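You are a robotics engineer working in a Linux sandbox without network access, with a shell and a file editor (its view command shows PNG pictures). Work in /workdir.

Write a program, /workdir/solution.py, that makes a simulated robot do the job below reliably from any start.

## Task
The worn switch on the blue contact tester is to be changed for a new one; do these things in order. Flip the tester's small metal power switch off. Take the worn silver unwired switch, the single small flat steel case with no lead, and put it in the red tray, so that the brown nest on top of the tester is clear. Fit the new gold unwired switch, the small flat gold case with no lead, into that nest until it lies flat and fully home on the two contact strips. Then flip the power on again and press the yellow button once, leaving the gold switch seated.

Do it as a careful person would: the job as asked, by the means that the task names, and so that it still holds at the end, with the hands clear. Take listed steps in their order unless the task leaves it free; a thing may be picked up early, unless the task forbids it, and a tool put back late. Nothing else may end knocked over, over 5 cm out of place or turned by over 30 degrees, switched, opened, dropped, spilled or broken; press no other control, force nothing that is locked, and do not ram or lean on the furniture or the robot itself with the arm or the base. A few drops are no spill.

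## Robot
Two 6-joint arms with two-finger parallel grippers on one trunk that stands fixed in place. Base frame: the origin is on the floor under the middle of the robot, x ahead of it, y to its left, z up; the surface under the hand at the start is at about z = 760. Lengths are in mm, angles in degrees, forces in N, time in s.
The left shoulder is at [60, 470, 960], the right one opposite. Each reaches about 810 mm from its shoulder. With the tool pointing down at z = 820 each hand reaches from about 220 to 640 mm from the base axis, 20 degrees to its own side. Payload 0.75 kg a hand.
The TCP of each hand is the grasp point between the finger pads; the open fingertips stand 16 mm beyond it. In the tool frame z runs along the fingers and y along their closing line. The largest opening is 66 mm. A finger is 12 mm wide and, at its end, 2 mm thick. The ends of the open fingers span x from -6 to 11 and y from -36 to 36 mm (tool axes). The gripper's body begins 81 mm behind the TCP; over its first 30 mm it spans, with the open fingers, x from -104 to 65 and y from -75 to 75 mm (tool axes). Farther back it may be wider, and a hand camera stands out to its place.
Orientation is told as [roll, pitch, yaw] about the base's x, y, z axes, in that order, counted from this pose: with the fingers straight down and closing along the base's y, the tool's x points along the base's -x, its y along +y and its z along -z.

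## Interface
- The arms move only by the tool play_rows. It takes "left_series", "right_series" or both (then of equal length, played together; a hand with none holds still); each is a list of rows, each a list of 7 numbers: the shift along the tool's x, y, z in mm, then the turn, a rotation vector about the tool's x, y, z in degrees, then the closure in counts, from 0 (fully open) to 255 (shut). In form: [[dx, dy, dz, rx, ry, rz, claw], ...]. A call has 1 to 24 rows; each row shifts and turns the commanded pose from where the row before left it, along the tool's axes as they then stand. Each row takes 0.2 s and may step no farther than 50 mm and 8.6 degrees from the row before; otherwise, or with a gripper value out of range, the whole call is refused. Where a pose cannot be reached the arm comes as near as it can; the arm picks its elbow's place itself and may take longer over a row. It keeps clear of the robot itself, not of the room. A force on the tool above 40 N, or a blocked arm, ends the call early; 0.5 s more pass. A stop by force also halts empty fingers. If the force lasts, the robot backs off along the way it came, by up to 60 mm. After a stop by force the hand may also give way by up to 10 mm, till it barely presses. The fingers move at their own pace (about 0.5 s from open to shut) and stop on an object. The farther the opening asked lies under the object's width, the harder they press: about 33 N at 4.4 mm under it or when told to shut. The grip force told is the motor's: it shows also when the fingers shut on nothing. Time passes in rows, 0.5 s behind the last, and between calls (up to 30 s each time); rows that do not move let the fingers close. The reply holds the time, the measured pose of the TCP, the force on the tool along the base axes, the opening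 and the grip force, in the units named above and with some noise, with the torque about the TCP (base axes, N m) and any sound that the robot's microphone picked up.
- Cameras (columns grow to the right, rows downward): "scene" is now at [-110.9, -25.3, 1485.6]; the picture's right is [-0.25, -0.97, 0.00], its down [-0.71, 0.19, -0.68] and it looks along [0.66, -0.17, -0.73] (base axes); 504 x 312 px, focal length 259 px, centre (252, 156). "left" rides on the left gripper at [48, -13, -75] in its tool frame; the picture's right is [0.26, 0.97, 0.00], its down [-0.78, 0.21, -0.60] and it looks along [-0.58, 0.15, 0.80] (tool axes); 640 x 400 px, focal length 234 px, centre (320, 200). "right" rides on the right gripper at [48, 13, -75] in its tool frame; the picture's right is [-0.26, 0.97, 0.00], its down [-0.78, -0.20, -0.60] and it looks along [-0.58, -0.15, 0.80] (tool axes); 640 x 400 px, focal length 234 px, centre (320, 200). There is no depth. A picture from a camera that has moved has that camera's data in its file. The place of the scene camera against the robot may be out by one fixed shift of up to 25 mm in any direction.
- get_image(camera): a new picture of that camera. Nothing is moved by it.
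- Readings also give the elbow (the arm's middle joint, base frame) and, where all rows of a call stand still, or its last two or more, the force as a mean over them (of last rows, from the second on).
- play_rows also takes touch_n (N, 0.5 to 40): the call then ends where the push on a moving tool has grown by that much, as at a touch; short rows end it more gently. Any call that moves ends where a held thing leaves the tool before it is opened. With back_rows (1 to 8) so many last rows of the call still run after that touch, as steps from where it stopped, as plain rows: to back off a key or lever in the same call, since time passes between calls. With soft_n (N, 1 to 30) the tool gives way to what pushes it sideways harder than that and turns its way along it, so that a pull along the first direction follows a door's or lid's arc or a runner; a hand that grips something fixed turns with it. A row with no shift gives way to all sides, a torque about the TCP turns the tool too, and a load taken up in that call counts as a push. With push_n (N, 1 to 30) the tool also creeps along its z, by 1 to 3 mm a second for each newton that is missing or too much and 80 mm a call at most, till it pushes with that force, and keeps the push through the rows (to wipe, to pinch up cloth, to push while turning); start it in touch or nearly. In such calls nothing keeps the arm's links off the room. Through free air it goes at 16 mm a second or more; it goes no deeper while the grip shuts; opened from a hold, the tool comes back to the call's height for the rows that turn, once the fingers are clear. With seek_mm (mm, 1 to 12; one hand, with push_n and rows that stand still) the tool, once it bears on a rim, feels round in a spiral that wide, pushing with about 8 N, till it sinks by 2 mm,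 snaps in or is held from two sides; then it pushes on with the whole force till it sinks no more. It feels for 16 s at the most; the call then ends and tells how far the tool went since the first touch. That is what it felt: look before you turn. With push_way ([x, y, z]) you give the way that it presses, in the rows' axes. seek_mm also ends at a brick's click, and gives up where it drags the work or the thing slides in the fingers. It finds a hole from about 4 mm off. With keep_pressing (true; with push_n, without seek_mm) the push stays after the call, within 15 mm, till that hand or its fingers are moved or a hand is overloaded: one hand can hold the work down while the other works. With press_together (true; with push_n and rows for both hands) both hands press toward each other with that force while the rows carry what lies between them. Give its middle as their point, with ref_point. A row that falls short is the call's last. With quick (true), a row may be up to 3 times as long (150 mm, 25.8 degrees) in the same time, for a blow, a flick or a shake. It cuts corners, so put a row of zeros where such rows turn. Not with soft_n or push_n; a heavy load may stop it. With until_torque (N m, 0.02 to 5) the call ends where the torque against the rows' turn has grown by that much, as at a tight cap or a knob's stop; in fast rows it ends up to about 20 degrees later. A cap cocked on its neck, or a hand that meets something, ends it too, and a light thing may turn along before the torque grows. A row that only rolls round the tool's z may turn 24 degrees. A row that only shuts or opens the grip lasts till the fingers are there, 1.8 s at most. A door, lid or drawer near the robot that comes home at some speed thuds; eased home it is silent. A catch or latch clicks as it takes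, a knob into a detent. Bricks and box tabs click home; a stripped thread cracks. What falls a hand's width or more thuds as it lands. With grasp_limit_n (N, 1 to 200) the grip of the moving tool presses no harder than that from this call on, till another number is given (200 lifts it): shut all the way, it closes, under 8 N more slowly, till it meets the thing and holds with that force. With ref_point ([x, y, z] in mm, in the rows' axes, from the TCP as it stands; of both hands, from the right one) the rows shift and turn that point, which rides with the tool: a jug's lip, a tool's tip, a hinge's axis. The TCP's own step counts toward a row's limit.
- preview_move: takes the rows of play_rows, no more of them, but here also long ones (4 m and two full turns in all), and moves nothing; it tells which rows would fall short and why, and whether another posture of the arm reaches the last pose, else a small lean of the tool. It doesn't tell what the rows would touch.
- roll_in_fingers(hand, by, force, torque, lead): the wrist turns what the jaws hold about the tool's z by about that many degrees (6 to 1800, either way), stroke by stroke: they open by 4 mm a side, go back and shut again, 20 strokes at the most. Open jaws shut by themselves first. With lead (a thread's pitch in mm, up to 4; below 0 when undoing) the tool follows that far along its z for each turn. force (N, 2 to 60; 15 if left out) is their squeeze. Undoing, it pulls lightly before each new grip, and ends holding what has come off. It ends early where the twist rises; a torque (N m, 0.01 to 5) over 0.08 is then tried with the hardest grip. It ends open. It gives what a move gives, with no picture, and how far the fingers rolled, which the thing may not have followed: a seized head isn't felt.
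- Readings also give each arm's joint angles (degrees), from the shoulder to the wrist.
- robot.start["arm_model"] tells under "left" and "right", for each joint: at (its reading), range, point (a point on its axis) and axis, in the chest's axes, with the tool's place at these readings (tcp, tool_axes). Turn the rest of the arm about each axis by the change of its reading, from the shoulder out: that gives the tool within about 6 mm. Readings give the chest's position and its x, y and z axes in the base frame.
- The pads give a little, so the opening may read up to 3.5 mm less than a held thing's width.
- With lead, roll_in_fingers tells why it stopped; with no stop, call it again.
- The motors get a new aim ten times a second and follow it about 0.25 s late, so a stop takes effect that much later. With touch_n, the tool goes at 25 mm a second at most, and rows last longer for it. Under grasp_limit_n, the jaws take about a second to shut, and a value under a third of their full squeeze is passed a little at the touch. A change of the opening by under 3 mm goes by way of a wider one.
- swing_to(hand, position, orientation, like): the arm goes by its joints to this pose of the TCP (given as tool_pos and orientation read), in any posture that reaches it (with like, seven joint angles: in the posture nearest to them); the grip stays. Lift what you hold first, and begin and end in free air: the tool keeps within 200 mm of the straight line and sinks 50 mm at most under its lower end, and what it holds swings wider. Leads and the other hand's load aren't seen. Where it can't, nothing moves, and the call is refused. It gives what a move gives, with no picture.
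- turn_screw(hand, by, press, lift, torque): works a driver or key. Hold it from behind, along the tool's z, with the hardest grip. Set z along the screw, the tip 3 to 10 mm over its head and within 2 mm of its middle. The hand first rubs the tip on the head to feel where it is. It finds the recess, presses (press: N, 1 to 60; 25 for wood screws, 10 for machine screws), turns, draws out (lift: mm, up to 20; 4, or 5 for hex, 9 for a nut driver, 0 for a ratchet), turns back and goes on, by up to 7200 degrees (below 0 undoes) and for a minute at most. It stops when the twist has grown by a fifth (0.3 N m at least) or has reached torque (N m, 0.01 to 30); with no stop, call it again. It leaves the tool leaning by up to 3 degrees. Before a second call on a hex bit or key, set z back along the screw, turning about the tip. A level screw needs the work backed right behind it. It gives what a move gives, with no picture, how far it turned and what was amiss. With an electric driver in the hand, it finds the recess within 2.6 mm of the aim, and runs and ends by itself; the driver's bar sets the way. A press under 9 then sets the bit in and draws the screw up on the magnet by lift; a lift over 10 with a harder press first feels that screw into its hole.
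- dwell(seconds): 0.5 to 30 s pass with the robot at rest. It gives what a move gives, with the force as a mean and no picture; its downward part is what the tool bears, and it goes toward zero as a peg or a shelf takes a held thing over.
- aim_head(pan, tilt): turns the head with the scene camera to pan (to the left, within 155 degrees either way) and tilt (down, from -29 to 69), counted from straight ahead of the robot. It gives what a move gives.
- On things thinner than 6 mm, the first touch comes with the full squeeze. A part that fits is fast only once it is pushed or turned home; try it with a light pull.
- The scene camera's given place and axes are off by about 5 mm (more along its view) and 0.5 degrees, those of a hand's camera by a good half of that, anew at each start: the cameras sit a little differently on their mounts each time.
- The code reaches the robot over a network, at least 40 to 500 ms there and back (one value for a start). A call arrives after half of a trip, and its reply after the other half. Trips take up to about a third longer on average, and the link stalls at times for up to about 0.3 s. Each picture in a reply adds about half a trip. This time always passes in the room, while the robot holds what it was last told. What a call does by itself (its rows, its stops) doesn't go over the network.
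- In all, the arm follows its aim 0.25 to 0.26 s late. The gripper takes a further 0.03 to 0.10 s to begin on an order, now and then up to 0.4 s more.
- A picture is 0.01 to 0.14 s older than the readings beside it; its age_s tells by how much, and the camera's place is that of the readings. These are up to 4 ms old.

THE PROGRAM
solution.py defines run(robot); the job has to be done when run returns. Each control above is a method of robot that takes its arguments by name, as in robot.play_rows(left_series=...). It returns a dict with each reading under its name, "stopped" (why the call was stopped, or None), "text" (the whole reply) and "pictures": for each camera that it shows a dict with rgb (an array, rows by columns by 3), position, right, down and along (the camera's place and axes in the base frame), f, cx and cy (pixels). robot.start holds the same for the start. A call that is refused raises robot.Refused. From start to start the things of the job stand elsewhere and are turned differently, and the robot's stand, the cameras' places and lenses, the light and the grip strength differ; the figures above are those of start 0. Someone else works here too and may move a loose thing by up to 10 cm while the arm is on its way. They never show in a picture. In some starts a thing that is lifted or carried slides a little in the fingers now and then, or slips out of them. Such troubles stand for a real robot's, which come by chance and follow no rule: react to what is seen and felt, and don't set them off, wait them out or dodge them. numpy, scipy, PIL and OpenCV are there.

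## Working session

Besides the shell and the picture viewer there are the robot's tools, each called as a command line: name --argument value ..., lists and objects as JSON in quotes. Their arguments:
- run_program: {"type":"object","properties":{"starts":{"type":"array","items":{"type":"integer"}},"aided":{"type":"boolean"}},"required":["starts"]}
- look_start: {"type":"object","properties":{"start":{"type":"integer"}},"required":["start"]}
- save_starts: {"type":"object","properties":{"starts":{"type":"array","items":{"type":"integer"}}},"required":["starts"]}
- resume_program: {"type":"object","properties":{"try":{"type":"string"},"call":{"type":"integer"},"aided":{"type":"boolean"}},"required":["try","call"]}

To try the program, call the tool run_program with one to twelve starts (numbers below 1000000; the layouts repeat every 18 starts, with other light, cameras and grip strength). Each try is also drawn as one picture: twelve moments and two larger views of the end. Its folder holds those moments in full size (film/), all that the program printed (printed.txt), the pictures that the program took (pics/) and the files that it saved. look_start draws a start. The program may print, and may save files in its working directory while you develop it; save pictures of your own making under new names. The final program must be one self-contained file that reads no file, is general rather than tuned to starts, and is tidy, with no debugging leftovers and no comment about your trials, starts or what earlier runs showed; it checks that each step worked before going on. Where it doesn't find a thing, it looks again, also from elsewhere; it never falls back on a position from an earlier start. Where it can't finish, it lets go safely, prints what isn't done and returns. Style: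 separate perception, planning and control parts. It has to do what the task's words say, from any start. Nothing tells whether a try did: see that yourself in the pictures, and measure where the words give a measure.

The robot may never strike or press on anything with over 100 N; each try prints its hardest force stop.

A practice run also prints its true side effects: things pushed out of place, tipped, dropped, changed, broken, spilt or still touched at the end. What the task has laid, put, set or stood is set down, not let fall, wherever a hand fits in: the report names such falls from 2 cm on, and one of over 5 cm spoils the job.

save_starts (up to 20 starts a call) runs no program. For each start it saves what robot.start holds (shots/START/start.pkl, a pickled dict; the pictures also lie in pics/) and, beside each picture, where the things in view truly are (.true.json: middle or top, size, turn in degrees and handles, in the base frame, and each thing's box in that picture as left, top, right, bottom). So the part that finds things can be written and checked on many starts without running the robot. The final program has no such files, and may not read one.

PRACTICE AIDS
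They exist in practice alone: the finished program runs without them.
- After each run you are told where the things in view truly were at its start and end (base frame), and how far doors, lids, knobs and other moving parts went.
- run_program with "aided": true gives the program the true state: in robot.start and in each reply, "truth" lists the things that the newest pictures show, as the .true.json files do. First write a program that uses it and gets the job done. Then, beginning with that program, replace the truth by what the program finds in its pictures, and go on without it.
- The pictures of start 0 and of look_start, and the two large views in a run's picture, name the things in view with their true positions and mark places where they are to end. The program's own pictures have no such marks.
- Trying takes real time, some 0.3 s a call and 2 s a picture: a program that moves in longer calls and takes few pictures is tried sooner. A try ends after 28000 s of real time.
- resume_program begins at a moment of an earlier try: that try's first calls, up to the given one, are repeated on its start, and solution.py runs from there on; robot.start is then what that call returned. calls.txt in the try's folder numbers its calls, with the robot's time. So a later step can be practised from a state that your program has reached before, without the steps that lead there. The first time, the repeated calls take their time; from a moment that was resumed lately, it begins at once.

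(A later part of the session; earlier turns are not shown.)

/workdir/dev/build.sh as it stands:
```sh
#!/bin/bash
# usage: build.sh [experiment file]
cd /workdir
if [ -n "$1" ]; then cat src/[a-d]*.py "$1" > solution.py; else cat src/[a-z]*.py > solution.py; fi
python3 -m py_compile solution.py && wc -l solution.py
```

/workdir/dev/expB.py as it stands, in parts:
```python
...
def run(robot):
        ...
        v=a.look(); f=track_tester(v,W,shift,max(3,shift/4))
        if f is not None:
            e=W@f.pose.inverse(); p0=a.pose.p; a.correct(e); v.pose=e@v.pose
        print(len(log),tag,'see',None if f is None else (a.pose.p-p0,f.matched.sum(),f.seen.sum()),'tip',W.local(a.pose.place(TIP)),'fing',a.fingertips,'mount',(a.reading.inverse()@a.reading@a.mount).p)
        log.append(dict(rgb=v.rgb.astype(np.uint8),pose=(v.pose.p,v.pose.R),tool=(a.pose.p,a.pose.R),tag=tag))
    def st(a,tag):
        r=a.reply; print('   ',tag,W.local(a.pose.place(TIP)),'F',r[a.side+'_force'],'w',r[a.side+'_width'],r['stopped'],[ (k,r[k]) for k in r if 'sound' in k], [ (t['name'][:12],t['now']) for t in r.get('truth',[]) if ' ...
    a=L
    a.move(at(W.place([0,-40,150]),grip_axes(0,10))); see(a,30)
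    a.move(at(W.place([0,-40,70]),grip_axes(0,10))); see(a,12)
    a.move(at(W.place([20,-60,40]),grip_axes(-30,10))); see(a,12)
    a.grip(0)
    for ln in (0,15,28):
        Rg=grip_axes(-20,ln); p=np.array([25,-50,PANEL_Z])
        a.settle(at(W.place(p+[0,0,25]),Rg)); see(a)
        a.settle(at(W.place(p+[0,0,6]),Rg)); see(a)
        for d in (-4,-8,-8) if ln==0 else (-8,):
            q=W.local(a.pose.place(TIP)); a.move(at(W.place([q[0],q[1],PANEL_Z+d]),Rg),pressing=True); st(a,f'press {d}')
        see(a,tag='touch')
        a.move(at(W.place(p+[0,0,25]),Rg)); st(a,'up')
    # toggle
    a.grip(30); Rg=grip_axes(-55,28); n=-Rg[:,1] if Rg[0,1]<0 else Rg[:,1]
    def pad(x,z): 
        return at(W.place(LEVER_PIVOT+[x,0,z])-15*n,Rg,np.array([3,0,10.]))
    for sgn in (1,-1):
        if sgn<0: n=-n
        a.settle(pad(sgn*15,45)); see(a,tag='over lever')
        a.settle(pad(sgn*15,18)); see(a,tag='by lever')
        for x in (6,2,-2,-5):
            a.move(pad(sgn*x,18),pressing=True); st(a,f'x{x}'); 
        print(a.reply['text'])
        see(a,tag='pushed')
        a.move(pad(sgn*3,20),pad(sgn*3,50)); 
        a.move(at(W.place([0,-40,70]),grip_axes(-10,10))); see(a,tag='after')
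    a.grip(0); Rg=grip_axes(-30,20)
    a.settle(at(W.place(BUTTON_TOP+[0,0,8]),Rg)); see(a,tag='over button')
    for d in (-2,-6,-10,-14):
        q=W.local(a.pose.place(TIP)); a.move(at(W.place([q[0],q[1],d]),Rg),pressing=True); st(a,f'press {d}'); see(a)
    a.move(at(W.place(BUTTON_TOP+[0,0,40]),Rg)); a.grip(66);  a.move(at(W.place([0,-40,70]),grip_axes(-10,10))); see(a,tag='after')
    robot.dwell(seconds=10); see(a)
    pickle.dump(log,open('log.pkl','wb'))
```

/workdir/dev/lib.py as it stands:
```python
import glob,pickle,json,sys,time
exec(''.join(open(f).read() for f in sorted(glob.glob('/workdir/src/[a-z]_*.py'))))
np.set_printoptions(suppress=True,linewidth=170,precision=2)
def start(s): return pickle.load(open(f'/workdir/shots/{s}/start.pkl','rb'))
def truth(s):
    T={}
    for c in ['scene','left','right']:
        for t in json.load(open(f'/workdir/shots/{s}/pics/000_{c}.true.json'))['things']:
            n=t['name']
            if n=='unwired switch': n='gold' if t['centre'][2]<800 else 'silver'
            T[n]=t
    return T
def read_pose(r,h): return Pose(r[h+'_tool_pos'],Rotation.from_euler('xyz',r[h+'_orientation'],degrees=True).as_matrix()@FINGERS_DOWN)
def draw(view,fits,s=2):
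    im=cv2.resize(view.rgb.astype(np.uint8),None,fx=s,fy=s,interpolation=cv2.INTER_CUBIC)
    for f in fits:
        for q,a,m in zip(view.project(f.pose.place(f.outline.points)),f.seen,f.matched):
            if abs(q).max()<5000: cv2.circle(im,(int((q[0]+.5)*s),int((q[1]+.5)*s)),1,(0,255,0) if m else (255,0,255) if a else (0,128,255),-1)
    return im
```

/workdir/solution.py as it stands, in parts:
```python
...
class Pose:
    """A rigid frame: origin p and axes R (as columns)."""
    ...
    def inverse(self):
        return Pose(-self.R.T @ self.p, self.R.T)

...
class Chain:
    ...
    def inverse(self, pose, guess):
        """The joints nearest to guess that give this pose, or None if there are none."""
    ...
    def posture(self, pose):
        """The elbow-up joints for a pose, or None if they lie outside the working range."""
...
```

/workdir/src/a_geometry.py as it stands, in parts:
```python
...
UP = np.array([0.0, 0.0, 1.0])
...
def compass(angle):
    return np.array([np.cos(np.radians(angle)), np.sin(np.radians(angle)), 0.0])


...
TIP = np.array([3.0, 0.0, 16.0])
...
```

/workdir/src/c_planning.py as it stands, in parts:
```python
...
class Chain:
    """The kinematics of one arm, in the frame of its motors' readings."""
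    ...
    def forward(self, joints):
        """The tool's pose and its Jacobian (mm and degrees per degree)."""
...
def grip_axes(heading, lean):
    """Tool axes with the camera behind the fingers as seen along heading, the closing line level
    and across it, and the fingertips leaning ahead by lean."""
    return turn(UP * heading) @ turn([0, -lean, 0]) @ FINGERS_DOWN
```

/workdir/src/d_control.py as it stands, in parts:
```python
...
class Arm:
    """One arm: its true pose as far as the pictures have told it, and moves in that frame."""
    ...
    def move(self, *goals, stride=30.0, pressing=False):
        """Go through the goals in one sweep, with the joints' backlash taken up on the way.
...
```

```bash
cd /workdir && sed -i 's/W.place(\[0,-40,150\]),grip_axes(0,10)/W.place([-60,-20,120]),grip_axes(-10,15)/; s/W.place(\[0,-40,70\]),grip_axes(0,10)/W.place([-30,-30,70]),grip_axes(0,15)/; s/W.place(\[20,-60,40\]),grip_axes(-30,10)/W.place([10,-50,40]),grip_axes(-30,20)/; s/W.place(\[0,-40,70\]),grip_axes(-10,10)/W.place([-10,-40,70]),grip_axes(-10,20)/g; s/for ln in (0,15,28):/for ln in (0,14,28):/; s/p=np.array(\[25,-50,PANEL_Z\])/p=np.array([-31,35,PANEL_Z])/; s/Rg=grip_axes(-55,28)/Rg=grip_axes(-55,33)/; s/Rg=grip_axes(-30,20)$/Rg=grip_axes(-30,24)/' dev/expB.py && cat > dev/mock.py <<'EOF'
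import sys,pickle,numpy as np,runpy,os
from scipy.spatial.transform import Rotation as Rot
G=runpy.run_path('/workdir/solution.py'); Pose=G['Pose']
class Mock:
    class Refused(Exception): pass
    def __init__(s,n):
        s.start=pickle.load(open(f'/workdir/shots/{n}/start.pkl','rb')); s.r=dict(s.start); s.r['text']=''
        s.A={h:G['Arm'](s,h) for h in('left','right')}; s.P={h:s.A[h].reading for h in s.A}
        s.M={h:s.P[h].inverse()@G['camera_pose'](s.start['pictures'][h]) for h in s.A}
    def play_rows(s,**k):
        for h in s.A:
            for row in k.get(h+'_series',[]):
                assert np.linalg.norm(row[:3])<=50 and np.linalg.norm(row[3:6])<=8.6
                s.P[h]=s.P[h]@Pose(row[:3],G['turn'](row[3:6])); s.r[h+'_width']=66*(1-row[6]/255)
            s.r[h+'_tool_pos']=s.P[h].p; s.r[h+'_orientation']=Rot.from_matrix(s.P[h].R@G['FINGERS_DOWN']).as_euler('xyz',degrees=True)
            q=s.A[h].chain.posture(s.P[h])
            if q is not None: s.r[h+'_joint angles']=np.insert(q,2,0)
        return dict(s.r)
    def dwell(s,**k): return dict(s.r)
    def aim_head(s,**k): return dict(s.r)
    def get_image(s,camera):
        p=dict(s.start['pictures'][camera])
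        if camera in s.A:
            c=s.P[camera]@s.M[camera]; p.update(position=c.p,right=c.R[:,0],down=c.R[:,1],along=c.R[:,2],rgb=p['rgb']*0)
        return {'pictures':{camera:p}}
os.chdir('/tmp'); G['run'](Mock(int(sys.argv[1])))
EOF
dev/build.sh dev/expB.py && python3 dev/mock.py 0 2>&1 | tail -4
```

```text
709 solution.py
    press -14 [ -3.6 -70.7 -22. ] F [-0.2, -1.8, -0.4] w 0.0 None [] []
24  see None tip [ -3.6 -70.7 -22. ] fing [0. 0. 0.] mount [ 48.5 -12.9 -74. ]
25 after see None tip [ -9.3 -41.8  82.3] fing [0. 0. 0.] mount [ 48.5 -12.9 -74. ]
26  see None tip [ -9.3 -41.8  82.3] fing [0. 0. 0.] mount [ 48.5 -12.9 -74. ]
```

run_program --starts '[0]' --aided true

```text
start 0: the program ran to its end; ended at 116 s after 88 calls; force stops 0; side effects: none; picture: runs/010_start0/film.png
truly, at the start (base frame, mm): tester power switch middle [501.0, -43.0, 839.0], turned to 18.0 degrees (shut -18.0, open 18.0); unwired switch middle [500.0, 65.0, 836.0], turned -90.0 degrees; red parts tray top [320.0, -170.0, 763.0], turned -90.0 degrees; unwired switch middle [340.0, 50.0, 764.0], turned -90.0 degrees; tester nest top [500.0, 82.0, 830.0], turned -90.0 degrees; test button middle [497.0, 10.0, 827.0], slid to -0.0 (shut 0.0, open 4.0); parts tray middle [320.0, -170.0, 780.0], turned -90.0 degrees; wired switch middle [314.0, 399.0, 843.0], turned -47.0 degrees; heat dial middle [514.0, -281.0, 845.0], turned to 0.0 degrees (shut 0.0, open 180.0); switch bunch middle [473.0, 380.0, 789.0], turned -90.0 degrees; switch bunch middle [536.0, 332.0, 805.0], turned -90.0 degrees; white sleeve bunch middle [475.0, 408.0, 822.0], turned -87.0 degrees; wired switch middle [327.0, 450.0, 805.0], turned -159.0 degrees; steel case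 middle [267.0, 431.0, 764.0], turned -110.0 degrees; wired switch middle [346.0, 494.0, 858.0], turned -72.0 degrees; switch bunch middle [463.0, 459.0, 821.0], turned -90.0 degrees
truly, at the end (base frame, mm): tester power switch middle [501.0, -43.0, 839.0], turned to 18.0 degrees (shut -18.0, open 18.0); unwired switch middle [500.0, 65.0, 836.0], turned -90.0 degrees; red parts tray top [320.0, -170.0, 763.0], turned -90.0 degrees; unwired switch middle [340.0, 50.0, 764.0], turned -90.0 degrees; tester nest top [500.0, 82.0, 830.0], turned -90.0 degrees; test button middle [497.0, 10.0, 827.0], slid to -0.0 (shut 0.0, open 4.0); switch bunch middle [536.0, 332.0, 805.0], turned -90.0 degrees; parts tray middle [320.0, -170.0, 780.0], turned -90.0 degrees; cooling fan switch middle [510.0, -336.0, 852.0], turned to -18.0 degrees (shut -18.0, open 18.0); heat dial middle [514.0, -281.0, 845.0], turned to 0.0 degrees (shut 0.0, open 180.0); switch bunch middle [679.0, 285.0, 782.0], turned -90.0 degrees; switch bunch middle [473.0, 380.0, 789.0], turned -90.0 degrees; switch bunch middle [585.0, 357.0, 784.0], turned -90.0 degrees; white sleeve bunch middle [540.0, 379.0, 828.0], turned -91.0 degrees; white sleeve bunch middle [475.0, 408.0, 822.0], turned -87.0 degrees; wired switch middle [314.0, 399.0, 843.0], turned -47.0 degrees
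truly, parts that move: tester power switch turns from -18 (shut) to 18 (open) degrees: 18 at the start, -18 to 18 on the way, 18 at the end; test button slides from 0 (shut) to 4 (open) mm: -0 at the start, -0 to 4 on the way, -0 at the end; heat dial turns from 0 (shut) to 180 (open) degrees: 0 at the start, 0 to 0 on the way, 0 at the end; cooling fan switch turns from -18 (shut) to 18 (open) degrees: -18 at the start, -18 to -18 on the way, -18 at the end
n', -0.0)]
clock: 80.2
left_tool_pos: [507.8, -35.7, 864.6]
left_orientation: [-1.5, -35.7, -52.1]
left_force: [-11.4, 10.7, 2.9]
left_torque: [0.21, 0.31, -0.04]
left_width: 30.4
left_grip_force: 0.8
left_joint angles: [47.2, 50.7, 0.0, 54.2, 6.9, 39.9, -9.4]
left_elbow: [244.0, 271.9, 1104.3]
right_tool_pos: [266.8, -352.1, 1061.8]
right_orientation: [1.0, 0.0, -0.2]
right_force: [1.9, -0.1, 0.6]
right_torque: [0.03, -0.01, -0.02]
right_width: 66.0
right_grip_force: 0.1
right_joint angles: [29.0, -23.2, 0.0, 112.7, 0.9, 90.0, 29.1]
right_elbow: [4.0, -500.9, 1259.0]
left joints allow a turn about the tool's z of: [160.0, -180.0]
chest position: [-0.0, -0.0, 959.9]
chest axes: [[1.0, 0.0, 0.0], [0.0, 1.0, 0.0], [0.0, 0.0, 1.0]]
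head pan, tilt: [-14.8, 46.8]
18 pushed see (array([-0.2,  0.2,  0.3]), np.int64(150), np.int64(160)) tip [  13.8 -120.9   12.2] fing [ 6.6 -1.6 -1. ] mount [ 48.6 -12.9 -73.9]
19 after see (array([3.7, 7.2, 1. ]), np.int64(247), np.int64(257)) tip [ -7.4 -31.9  71.1] fing [ 6.6 -1.6 -1. ] mount [ 48.6 -12.9 -73.9]
20 over button see (array([-0.6, -2.6,  0. ]), np.int64(267), np.int64(291)) tip [ -3.5 -73.8   6.1] fing [ 6.6 -1.6 -1. ] mount [ 48.6 -12.9 -73.9]
    press -2 [ -2.5 -74.7   0.2] F [-15.2, 18.6, 2.3] w 0.0 None [] [('tester power', 18.0), ('test button', 1.9)]
21  see (array([ 0. ,  0.1, -0. ]), np.int64(242), np.int64(269)) tip [ -2.4 -74.7   0.1] fing [ 6.6 -1.6 -1. ] mount [ 48.6 -12.9 -73.9]
    press -6 [ -0.7 -76.5  -2. ] F [-16.9, 19.5, 3.2] w 0.0 None [] [('tester power', 18.0), ('test button', 3.9)]
22  see (array([-0.2,  0. ,  0. ]), np.int64(224), np.int64(265)) tip [ -0.6 -76.7  -1.9] fing [ 6.6 -1.6 -1. ] mount [ 48.6 -12.9 -73.9]
    press -10 [  1.  -78.7  -1.8] F [-17.5, 19.8, 5.2] w 0.0 None [] [('tester power', 18.0), ('test button', 4.0)]
23  see (array([ 0.2, -0.1,  0.1]), np.int64(225), np.int64(263)) tip [  1.1 -78.6  -2.1] fing [ 6.6 -1.6 -1. ] mount [ 48.6 -12.9 -73.9]
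    press -14 [  4.4 -82.4  -1.7] F [-17.2, 20.8, 6.2] w 0.0 None [] [('tester power', 18.0), ('test button', 4.0)]
24  see (array([-0.2,  0.1,  0. ]), np.int64(223), np.int64(267)) tip [  4.5 -82.4  -2. ] fing [ 6.6 -1.6 -1. ] mount [ 48.6 -12.9 -73.9]
25 after see (array([ 1. ,  2.5, -0. ]), np.int64(265), np.int64(277)) tip [ -8.8 -38.2  72.7] fing [ 6.6 -1.6 -1. ] mount [ 48.6 -12.9 -73.9]
26  see (array([ 0.1,  0.1, -0.2]), np.int64(270), np.int64(283)) tip [ -7.5 -38.8  78.4] fing [ 6.6 -1.6 -1. ] mount [ 48.6 -12.9 -73.9]
```

```bash
cd /workdir && grep -vE '^(left|right|chest|head|clock)' runs/010_start0/printed.txt | sed -E "s/np.int64//g; s/array//; s/ fing.*//; s/tester power//; s/test button//; s/ +/ /g" | head -42; cat > dev/m2.py <<'EOF'
import pickle,numpy as np,cv2,sys
L=pickle.load(open(sys.argv[1]+'/log.pkl','rb'))
idx=[int(a) for a in sys.argv[2].split(',')]; sc=float(sys.argv[3]); nc=int(sys.argv[4])
ims=[]
for i in idx:
    im=np.ascontiguousarray(L[i]['rgb'][::-1,::-1,::-1]); im=cv2.resize(im,None,fx=sc,fy=sc,interpolation=cv2.INTER_AREA if sc<1 else cv2.INTER_CUBIC)
    cv2.putText(im,str(i),(5,20),0,0.7,(0,255,255),2); ims.append(im)
while len(ims)%nc: ims.append(ims[0]*0)
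cv2.imwrite('dev/a.png',np.vstack([np.hstack(ims[i:i+nc]) for i in range(0,len(ims),nc)]))
EOF
python3 dev/m2.py runs/010_start0 0,11,13,14,15,18,19,25,26 0.8 3
```

```text
0 see (([11.6, 5.5, -1.4]), (259), (266)) tip [-55.6 -15.5 114.2]
1 see (([-0.8, 1.4, 0.4]), (282), (290)) tip [-30. -28.4 66.4]
2 see (([-0.9, -4.4, -0.6]), (319), (347)) tip [ 10.6 -54.7 34.8]
3 see None tip [-30.8 35.8 15.8]
4 see None tip [-30.5 34.8 -2.5]
 press -4 [-30.1 34.4 -10.3] F [-1.5, 0.1, 10.3] w 0.0 None [] [('', 18.0), ('', -0.0)]
 press -8 [-29.9 34.2 -10.3] F [-14.6, 12.4, 12.4] w 0.0 None [] [('', 18.0), ('', -0.0)]
 press -8 [-29.7 34. -10.3] F [-15.8, 14.3, 11.8] w 0.0 None [] [('', 18.0), ('', -0.0)]
5 touch see None tip [-29.5 33.6 -10.3]
 up [-31.9 35.6 10.1] F [-1.5, 0.6, -8.0] w 0.0 None [] [('', 18.0), ('', -0.0)]
6 see (([ 0.1, 0.9, -0.5]), (103), (103)) tip [-30.3 36.3 16.7]
7 see None tip [-31.8 34.7 -4.9]
 press -8 [-30.8 34.2 -10.2] F [2.0, -4.7, 17.8] w 0.0 None [] [('', 18.0), ('', -0.0)]
8 touch see None tip [-30.8 34.3 -10.2]
 up [-31.4 36.2 11.3] F [-1.4, 0.7, -8.2] w 0.0 None [] [('', 18.0), ('', -0.0)]
9 see (([ 1.4, -0.7, 1.7]), (115), (120)) tip [-29.5 35.3 16.7]
10 see None tip [-30.8 35.8 -4. ]
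 press -8 [-29.4 34.6 -8.1] F [-4.6, 0.3, 19.5] w 0.0 None [] [('', 18.0), ('', -0.0)]
11 touch see None tip [-29.4 34.7 -8.3]
 up [-32.2 36.4 12. ] F [-0.8, 1.6, -8.7] w 0.0 None [] [('', 18.0), ('', -0.0)]
12 over lever see (([-3.7, -4. , -1.6]), (116), (123)) tip [ -2.3 -139.3 32.5]
13 by lever see (([-0.2, -0. , -0.1]), (130), (141)) tip [ 1.1 -136.9 7.4]
 x6 [ -5.9 -133.2 -1.7] F [22.4, -22.8, -3.7] w 30.1 None [] [('', 16.5), ('', -0.0)]
 x2 [ -8.3 -132.1 -0.9] F [21.5, -22.1, -4.3] w 30.1 None [] [('', 10.6), ('', -0.0)]
 x-2 [ -13.6 -133.3 -0.4] F [20.6, -22.1, -2.7] w 30.1 None [] [('', -18.0), ('', -0.0)]
 x-5 [ -14.5 -132.6 -0.2] F [21.1, -21.2, -3.7] w 30.1 None [] [('', -18.0), ('', -0.0)]
14 pushed see (([ 0.2, -0.2, 0.1]), (136), (158)) tip [ -14.5 -132.2 -0.4]
15 after see (([3. , 7.1, 0.9]), (245), (258)) tip [ -8.1 -31.9 72. ]
16 over lever see (([-3.1, -6.8, -0.8]), (153), (153)) tip [ -7.1 -125.6 32.1]
17 by lever see (([-0.4, -0.6, -0.4]), (141), (176)) tip [ -4.9 -119.5 4.7]
 x6 [ 2.4 -122.2 13. ] F [-19.6, 18.1, 1.2] w 30.1 None [] [('', -16.6), ('', -0.0)]
 x2 [ 4.9 -123.3 12.5] F [-19.8, 18.2, 1.0] w 30.1 None [] [('', -12.7), ('', -0.0)]
 x-2 [ 12.8 -120.1 12. ] F [-18.4, 20.3, 0.3] w 30.1 None [] [('', 17.9), ('', -0.0)]
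 x-5 [ 13.7 -121.1 12.2] F [-11.4, 10.7, 2.9] w 30.4 None [] [('', 18.0), ('', -0.0)]
18 pushed see (([-0.2, 0.2, 0.3]), (150), (160)) tip [ 13.8 -120.9 12.2]
19 after see (([3.7, 7.2, 1. ]), (247), (257)) tip [ -7.4 -31.9 71.1]
20 over button see (([-0.6, -2.6, 0. ]), (267), (291)) tip [ -3.5 -73.8 6.1]
 press -2 [ -2.5 -74.7 0.2] F [-15.2, 18.6, 2.3] w 0.0 None [] [('', 18.0), ('', 1.9)]
21 see (([ 0. , 0.1, -0. ]), (242), (269)) tip [ -2.4 -74.7 0.1]
 press -6 [ -0.7 -76.5 -2. ] F [-16.9, 19.5, 3.2] w 0.0 None [] [('', 18.0), ('', 3.9)]
22 see (([-0.2, 0. , 0. ]), (224), (265)) tip [ -0.6 -76.7 -1.9]
 press -10 [ 1. -78.7 -1.8] F [-17.5, 19.8, 5.2] w 0.0 None [] [('', 18.0), ('', 4.0)]
```

View /workdir/dev/a.png

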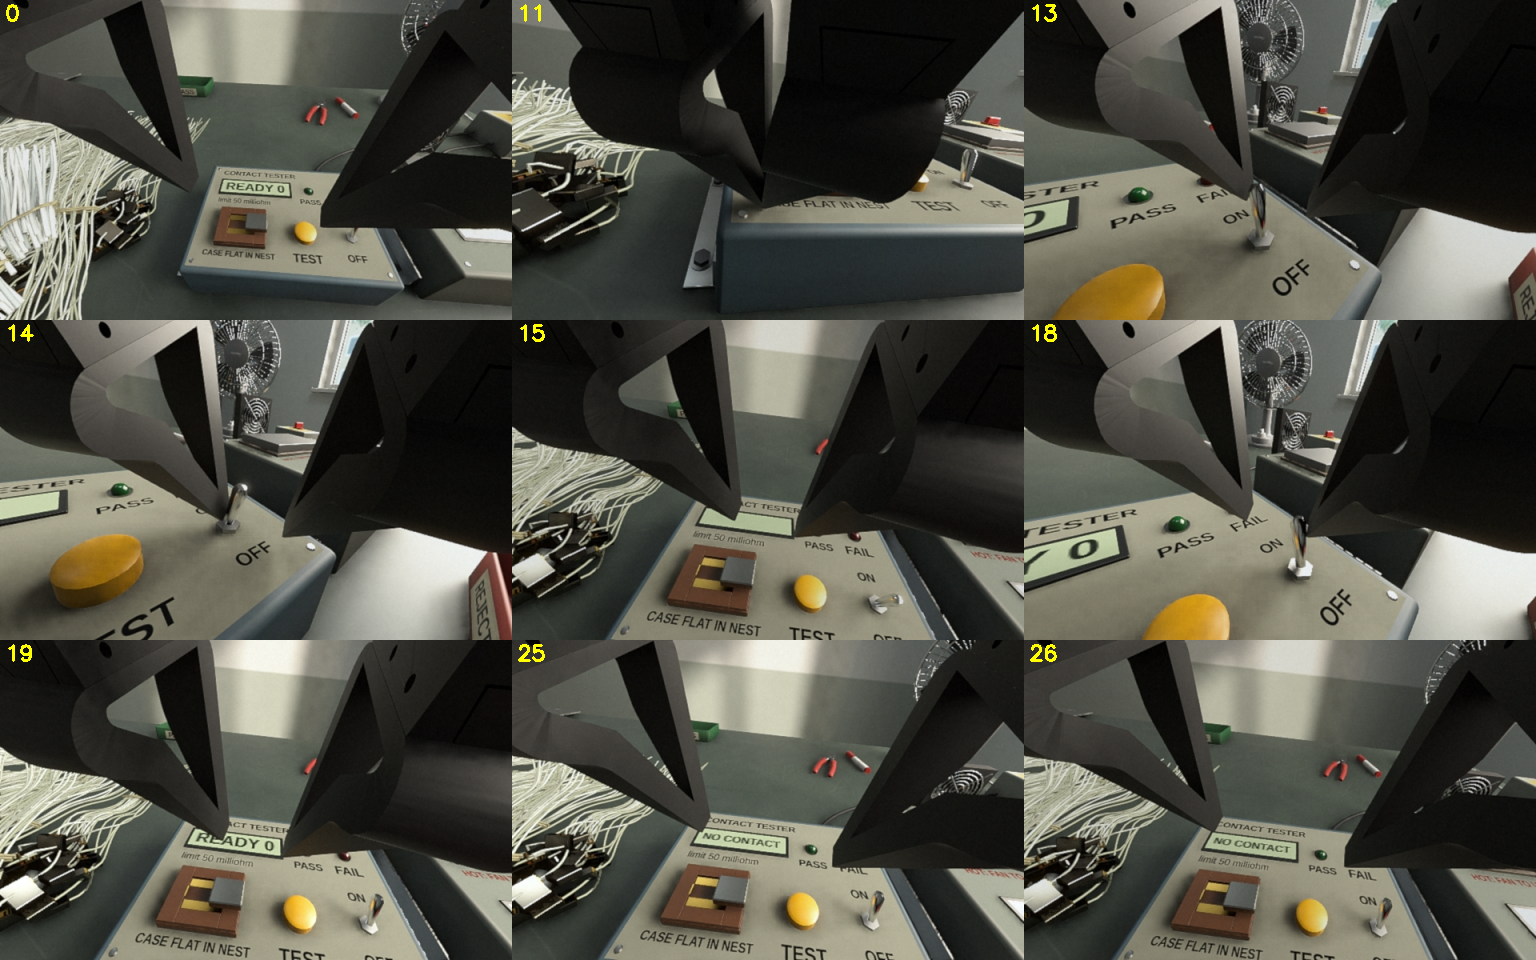

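```bash
cd /workdir && cat > dev/expC.py <<'EOF'

def at(point,R,local=TIP): return Pose(np.array(point,float)-R@local,R)
def run(robot):
    import pickle; log=[]
    A={h:Arm(robot,h) for h in('left','right')}
    for h,sg in(('left',1),('right',-1)):
        A[h].move(Pose([270,sg*350,1060],grip_axes(0,0)))
    for h,sg in(('left',1),('right',-1)):
        a=A[h]
        for dist,z,ln in [(330,930,0),(420,900,0),(500,900,5),(570,900,15),(620,900,25),(660,890,35)]:
            u=compass(-40*sg); c=a.chain.shoulder*[1,1,0]+u*dist+UP*z; Rg=grip_axes(-40*sg,ln); w=np.cross(UP,u)
            a.move(at(c,Rg)); a.move(at(c,Rg))
            for k,d in enumerate([UP*15,-UP*15,UP*15,-UP*15,u*12+w*10,-u*12-w*10,u*12+w*10,-u*12-w*10]):
                q0=a.joints; ok=a.move(at(c+d,Rg),pressing=True); log.append((h,dist,k,q0,a.joints,a.aim,a.reply[h+'_force'],a.reply[h+'_torque'],ok,a.chain.forward(a.joints)[1]))
        a.move(Pose([270,sg*350,1060],grip_axes(0,0)))
    pickle.dump(log,open('log.pkl','wb'))
EOF
dev/build.sh dev/expC.py && python3 dev/mock.py 0 2>&1 | tail -4
```

```text
675 solution.py
```

run_program --starts '[1,2]' --aided true

```text
start 1: the program ran to its end; ended at 175 s after 124 calls; force stops 0; side effects: none; picture: runs/011_start1/film.png
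truly, at the start (base frame, mm): unwired switch middle [500.0, 15.0, 836.0], turned -90.0 degrees; red parts tray top [320.0, -220.0, 763.0], turned -90.0 degrees; unwired switch middle [340.0, 0.0, 764.0], turned -90.0 degrees; tester nest top [500.0, 32.0, 830.0], turned -90.0 degrees; test button middle [497.0, -40.0, 827.0], slid to -0.0 (shut 0.0, open 4.0); parts tray middle [320.0, -220.0, 780.0], turned -90.0 degrees; wired switch middle [314.0, 349.0, 843.0], turned -47.0 degrees; heat dial middle [514.0, -331.0, 845.0], turned to 0.0 degrees (shut 0.0, open 180.0); switch bunch middle [473.0, 330.0, 789.0], turned -90.0 degrees; switch bunch middle [536.0, 282.0, 805.0], turned -90.0 degrees; white sleeve bunch middle [475.0, 358.0, 822.0], turned -87.0 degrees; wired switch middle [327.0, 400.0, 805.0], turned -159.0 degrees; wired switch middle [346.0, 444.0, 858.0], turned -72.0 degrees; switch bunch middle [463.0, 409.0, 821.0], turned -90.0 degrees; white sleeve bunch middle [540.0, 329.0, 828.0], turned -91.0 degrees
truly, at the end (base frame, mm): unwired switch middle [500.0, 15.0, 836.0], turned -90.0 degrees; red parts tray top [320.0, -220.0, 763.0], turned -90.0 degrees; unwired switch middle [340.0, 0.0, 764.0], turned -90.0 degrees; tester nest top [500.0, 32.0, 830.0], turned -90.0 degrees; test button middle [497.0, -40.0, 827.0], slid to -0.0 (shut 0.0, open 4.0); wired switch middle [314.0, 349.0, 843.0], turned -47.0 degrees; wired switch middle [346.0, 444.0, 858.0], turned -72.0 degrees; wired switch middle [328.0, 496.0, 870.0], turned -100.0 degrees; wired switch middle [331.0, 488.0, 862.0], turned -76.0 degrees; wired switch middle [327.0, 400.0, 805.0], turned -159.0 degrees; wired switch middle [401.0, 466.0, 858.0], turned -91.0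 degrees; wired switch middle [386.0, 498.0, 857.0], turned -75.0 degrees; wired switch middle [310.0, 463.0, 789.0], turned -81.0 degrees; wired switch middle [406.0, 511.0, 849.0], turned -110.0 degrees; wired switch middle [356.0, 519.0, 826.0], turned -93.0 degrees; switch bunch middle [463.0, 409.0, 821.0], turned -90.0 degrees
truly, parts that move: test button slides from 0 (shut) to 4 (open) mm: -0 at the start, -0 to -0 on the way, -0 at the end; heat dial turns from 0 (shut) to 180 (open) degrees: 0 at the start, 0 to 0 on the way, 0 at the end

start 2: the program ran to its end; ended at 175 s after 124 calls; force stops 0; side effects: none; picture: runs/011_start2/film.png
truly, at the start (base frame, mm): tester power switch middle [501.0, 7.0, 839.0], turned to 18.0 degrees (shut -18.0, open 18.0); unwired switch middle [500.0, 115.0, 836.0], turned -90.0 degrees; red parts tray top [320.0, -120.0, 763.0], turned -90.0 degrees; unwired switch middle [340.0, 100.0, 764.0], turned -90.0 degrees; tester nest top [500.0, 132.0, 830.0], turned -90.0 degrees; test button middle [497.0, 60.0, 827.0], slid to -0.0 (shut 0.0, open 4.0); parts tray middle [320.0, -120.0, 780.0], turned -90.0 degrees; heat dial middle [514.0, -231.0, 845.0], turned to 0.0 degrees (shut 0.0, open 180.0); wired switch middle [314.0, 449.0, 843.0], turned -47.0 degrees
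truly, at the end (base frame, mm): tester power switch middle [501.0, 7.0, 839.0], turned to 18.0 degrees (shut -18.0, open 18.0); unwired switch middle [500.0, 115.0, 836.0], turned -90.0 degrees; red parts tray top [320.0, -120.0, 763.0], turned -90.0 degrees; unwired switch middle [340.0, 100.0, 764.0], turned -90.0 degrees; tester nest top [500.0, 132.0, 830.0], turned -90.0 degrees; test button middle [497.0, 60.0, 827.0], slid to -0.0 (shut 0.0, open 4.0); wired switch middle [314.0, 449.0, 843.0], turned -47.0 degrees; wired switch middle [346.0, 544.0, 858.0], turned -72.0 degrees; wired switch middle [327.0, 500.0, 805.0], turned -159.0 degrees; wired switch middle [332.0, 588.0, 862.0], turned -76.0 degrees; wired switch middle [328.0, 596.0, 870.0], turned -100.0 degrees; white sleeve bunch middle [475.0, 458.0, 822.0], turned -87.0 degrees; steel case middle [267.0, 481.0, 764.0], turned -110.0 degrees; cooling fan switch middle [510.0, -286.0, 852.0], turned to -18.0 degrees (shut -18.0, open 18.0); wired switch middle [401.0, 566.0, 858.0], turned -91.0 degrees; switch bunch middle [464.0, 509.0, 821.0], turned -90.0 degrees
truly, parts that move: tester power switch turns from -18 (shut) to 18 (open) degrees: 18 at the start, 18 to 18 on the way, 18 at the end; test button slides from 0 (shut) to 4 (open) mm: -0 at the start, -0 to -0 on the way, -0 at the end; heat dial turns from 0 (shut) to 180 (open) degrees: 0 at the start, 0 to 0 on the way, 0 at the end; cooling fan switch turns from -18 (shut) to 18 (open) degrees: -18 at the start, -18 to -18 on the way, -18 at the end
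```

```bash
cd /workdir && cat > dev/t13.py <<'EOF'
exec(open('dev/lib.py').read())
for s in (1,2):
    L=pickle.load(open(f'runs/011_start{s}/log.pkl','rb'))
    for i in range(0,len(L),8):
        G=L[i:i+8]; lag=np.array([g[5]-g[4] for g in G]); dq=np.array([g[4]-g[3] for g in G])
        v=(lag[[1,3]].mean(0)-lag[[0,2]].mean(0))/2*np.sign(dq[3]); r=(lag[[5,7]].mean(0)-lag[6])/2*np.sign(dq[7])
        q=G[0][4]; ch=Chain(start(s),G[0][0]); J=G[0][9]
        print(s,G[0][0][0],G[0][1],'q',q[1:3].round(),'vert half',v[1:3],'radial half',r,'bias',lag[:4].mean(0)[1:3],'lever',(J[2,1:3]*57.3).round(),all(g[8] for g in G))
EOF
python3 dev/t13.py
```

```text
1 l 330 q [ -2. 112.] vert half [1.05 0.43] radial half [ 0.07  1.    0.54 -0.09  0.27  0.1 ] bias [ 0.17 -0.24] lever [-333. -282.] True
1 l 420 q [17. 93.] vert half [1.14 0.44] radial half [0.11 1.19 0.56 0.02 0.32 0.11] bias [-0.31  0.21] lever [-423. -280.] True
1 l 500 q [28. 76.] vert half [1.21 0.59] radial half [0.13 1.43 0.85 0.05 0.52 0.13] bias [-0.09 -0.13] lever [-501. -307.] True
1 l 570 q [36. 64.] vert half [1.3  0.45] radial half [0.2  1.11 0.24 0.25 0.05 0.24] bias [-0.48  0.45] lever [-569. -346.] True
1 l 620 q [39. 60.] vert half [1.25 0.73] radial half [0.17 1.3  0.41 0.11 0.1  0.28] bias [ 0.03 -0.13] lever [-616. -380.] True
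1 l 660 q [43. 60.] vert half [1.33 0.46] radial half [0.18 1.46 0.83 0.22 0.52 0.22] bias [-0.56  0.31] lever [-653. -406.] True
1 r 330 q [ -2. 111.] vert half [0.89 0.47] radial half [ 0.11  1.    0.76  0.03 -0.43  0.13] bias [-0.15  0.15] lever [-334. -283.] True
1 r 420 q [16. 93.] vert half [1.14 0.3 ] radial half [ 0.22  1.04  0.62 -0.03  0.38  0.29] bias [-0.08  0.04] lever [-423. -281.] True
1 r 500 q [28. 76.] vert half [0.98 0.65] radial half [ 0.13  1.3   0.8  -0.13  0.41  0.19] bias [-0.25  0.16] lever [-501. -308.] True
1 r 570 q [36. 64.] vert half [1.17 0.64] radial half [ 0.09  1.25  0.5  -0.08  0.18  0.07] bias [-0.37  0.37] lever [-570. -347.] True
1 r 620 q [40. 59.] vert half [1.05 0.76] radial half [0.16 1.23 0.46 0.07 0.2  0.16] bias [-0.69  1.08] lever [-617. -380.] True
1 r 660 q [42. 60.] vert half [1.21 0.64] radial half [ 0.18  1.11  0.11  0.19 -0.11  0.23] bias [-0.24  0.  ] lever [-653. -407.] True
2 l 330 q [ -2. 111.] vert half [0.87 0.36] radial half [0.32 0.81 0.53 0.02 0.32 0.41] bias [-0.09  0.34] lever [-334. -284.] True
2 l 420 q [17. 93.] vert half [1.12 0.32] radial half [0.11 1.02 0.49 0.01 0.27 0.12] bias [-0.56  0.55] lever [-424. -280.] True
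2 l 500 q [28. 76.] vert half [1.19 0.33] radial half [ 0.13  1.05  0.46 -0.    0.41  0.1 ] bias [ 0.01 -0.12] lever [-502. -309.] True
2 l 570 q [35. 64.] vert half [1.15 0.35] radial half [0.16 1.22 0.47 0.05 0.23 0.15] bias [-0.15 -0.01] lever [-568. -346.] True
2 l 620 q [39. 60.] vert half [1.18 0.46] radial half [ 0.15  1.05 -0.07  0.04 -0.17  0.11] bias [ 0.29 -0.67] lever [-615. -380.] True
2 l 660 q [42. 60.] vert half [1.12 0.6 ] radial half [ 0.13  1.33  0.59 -0.03  0.29  0.05] bias [-0.42  0.47] lever [-652. -406.] True
2 r 330 q [ -2. 111.] vert half [0.82 0.5 ] radial half [ 0.04  0.77  0.41 -0.05  0.14  0.06] bias [0.2  0.08] lever [-334. -285.] True
2 r 420 q [16. 94.] vert half [0.98 0.46] radial half [ 0.23  0.99  0.61 -0.08  0.35  0.33] bias [-0.25 -0.22] lever [-422. -281.] True
2 r 500 q [28. 75.] vert half [1.13 0.39] radial half [0.11 1.05 0.54 0.15 0.37 0.15] bias [-0.12  0.02] lever [-502. -308.] True
2 r 570 q [35. 64.] vert half [1.19 0.42] radial half [0.16 1.01 0.32 0.17 0.21 0.23] bias [-0.37  0.04] lever [-569. -346.] True
2 r 620 q [39. 59.] vert half [1.26 0.45] radial half [0.11 1.07 0.28 0.07 0.03 0.13] bias [-0.   -0.14] lever [-616. -380.] True
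2 r 660 q [42. 60.] vert half [1.25 0.56] radial half [0.17 1.22 0.38 0.1  0.04 0.22] bias [-0.23 -0.23] lever [-651. -405.] True
```

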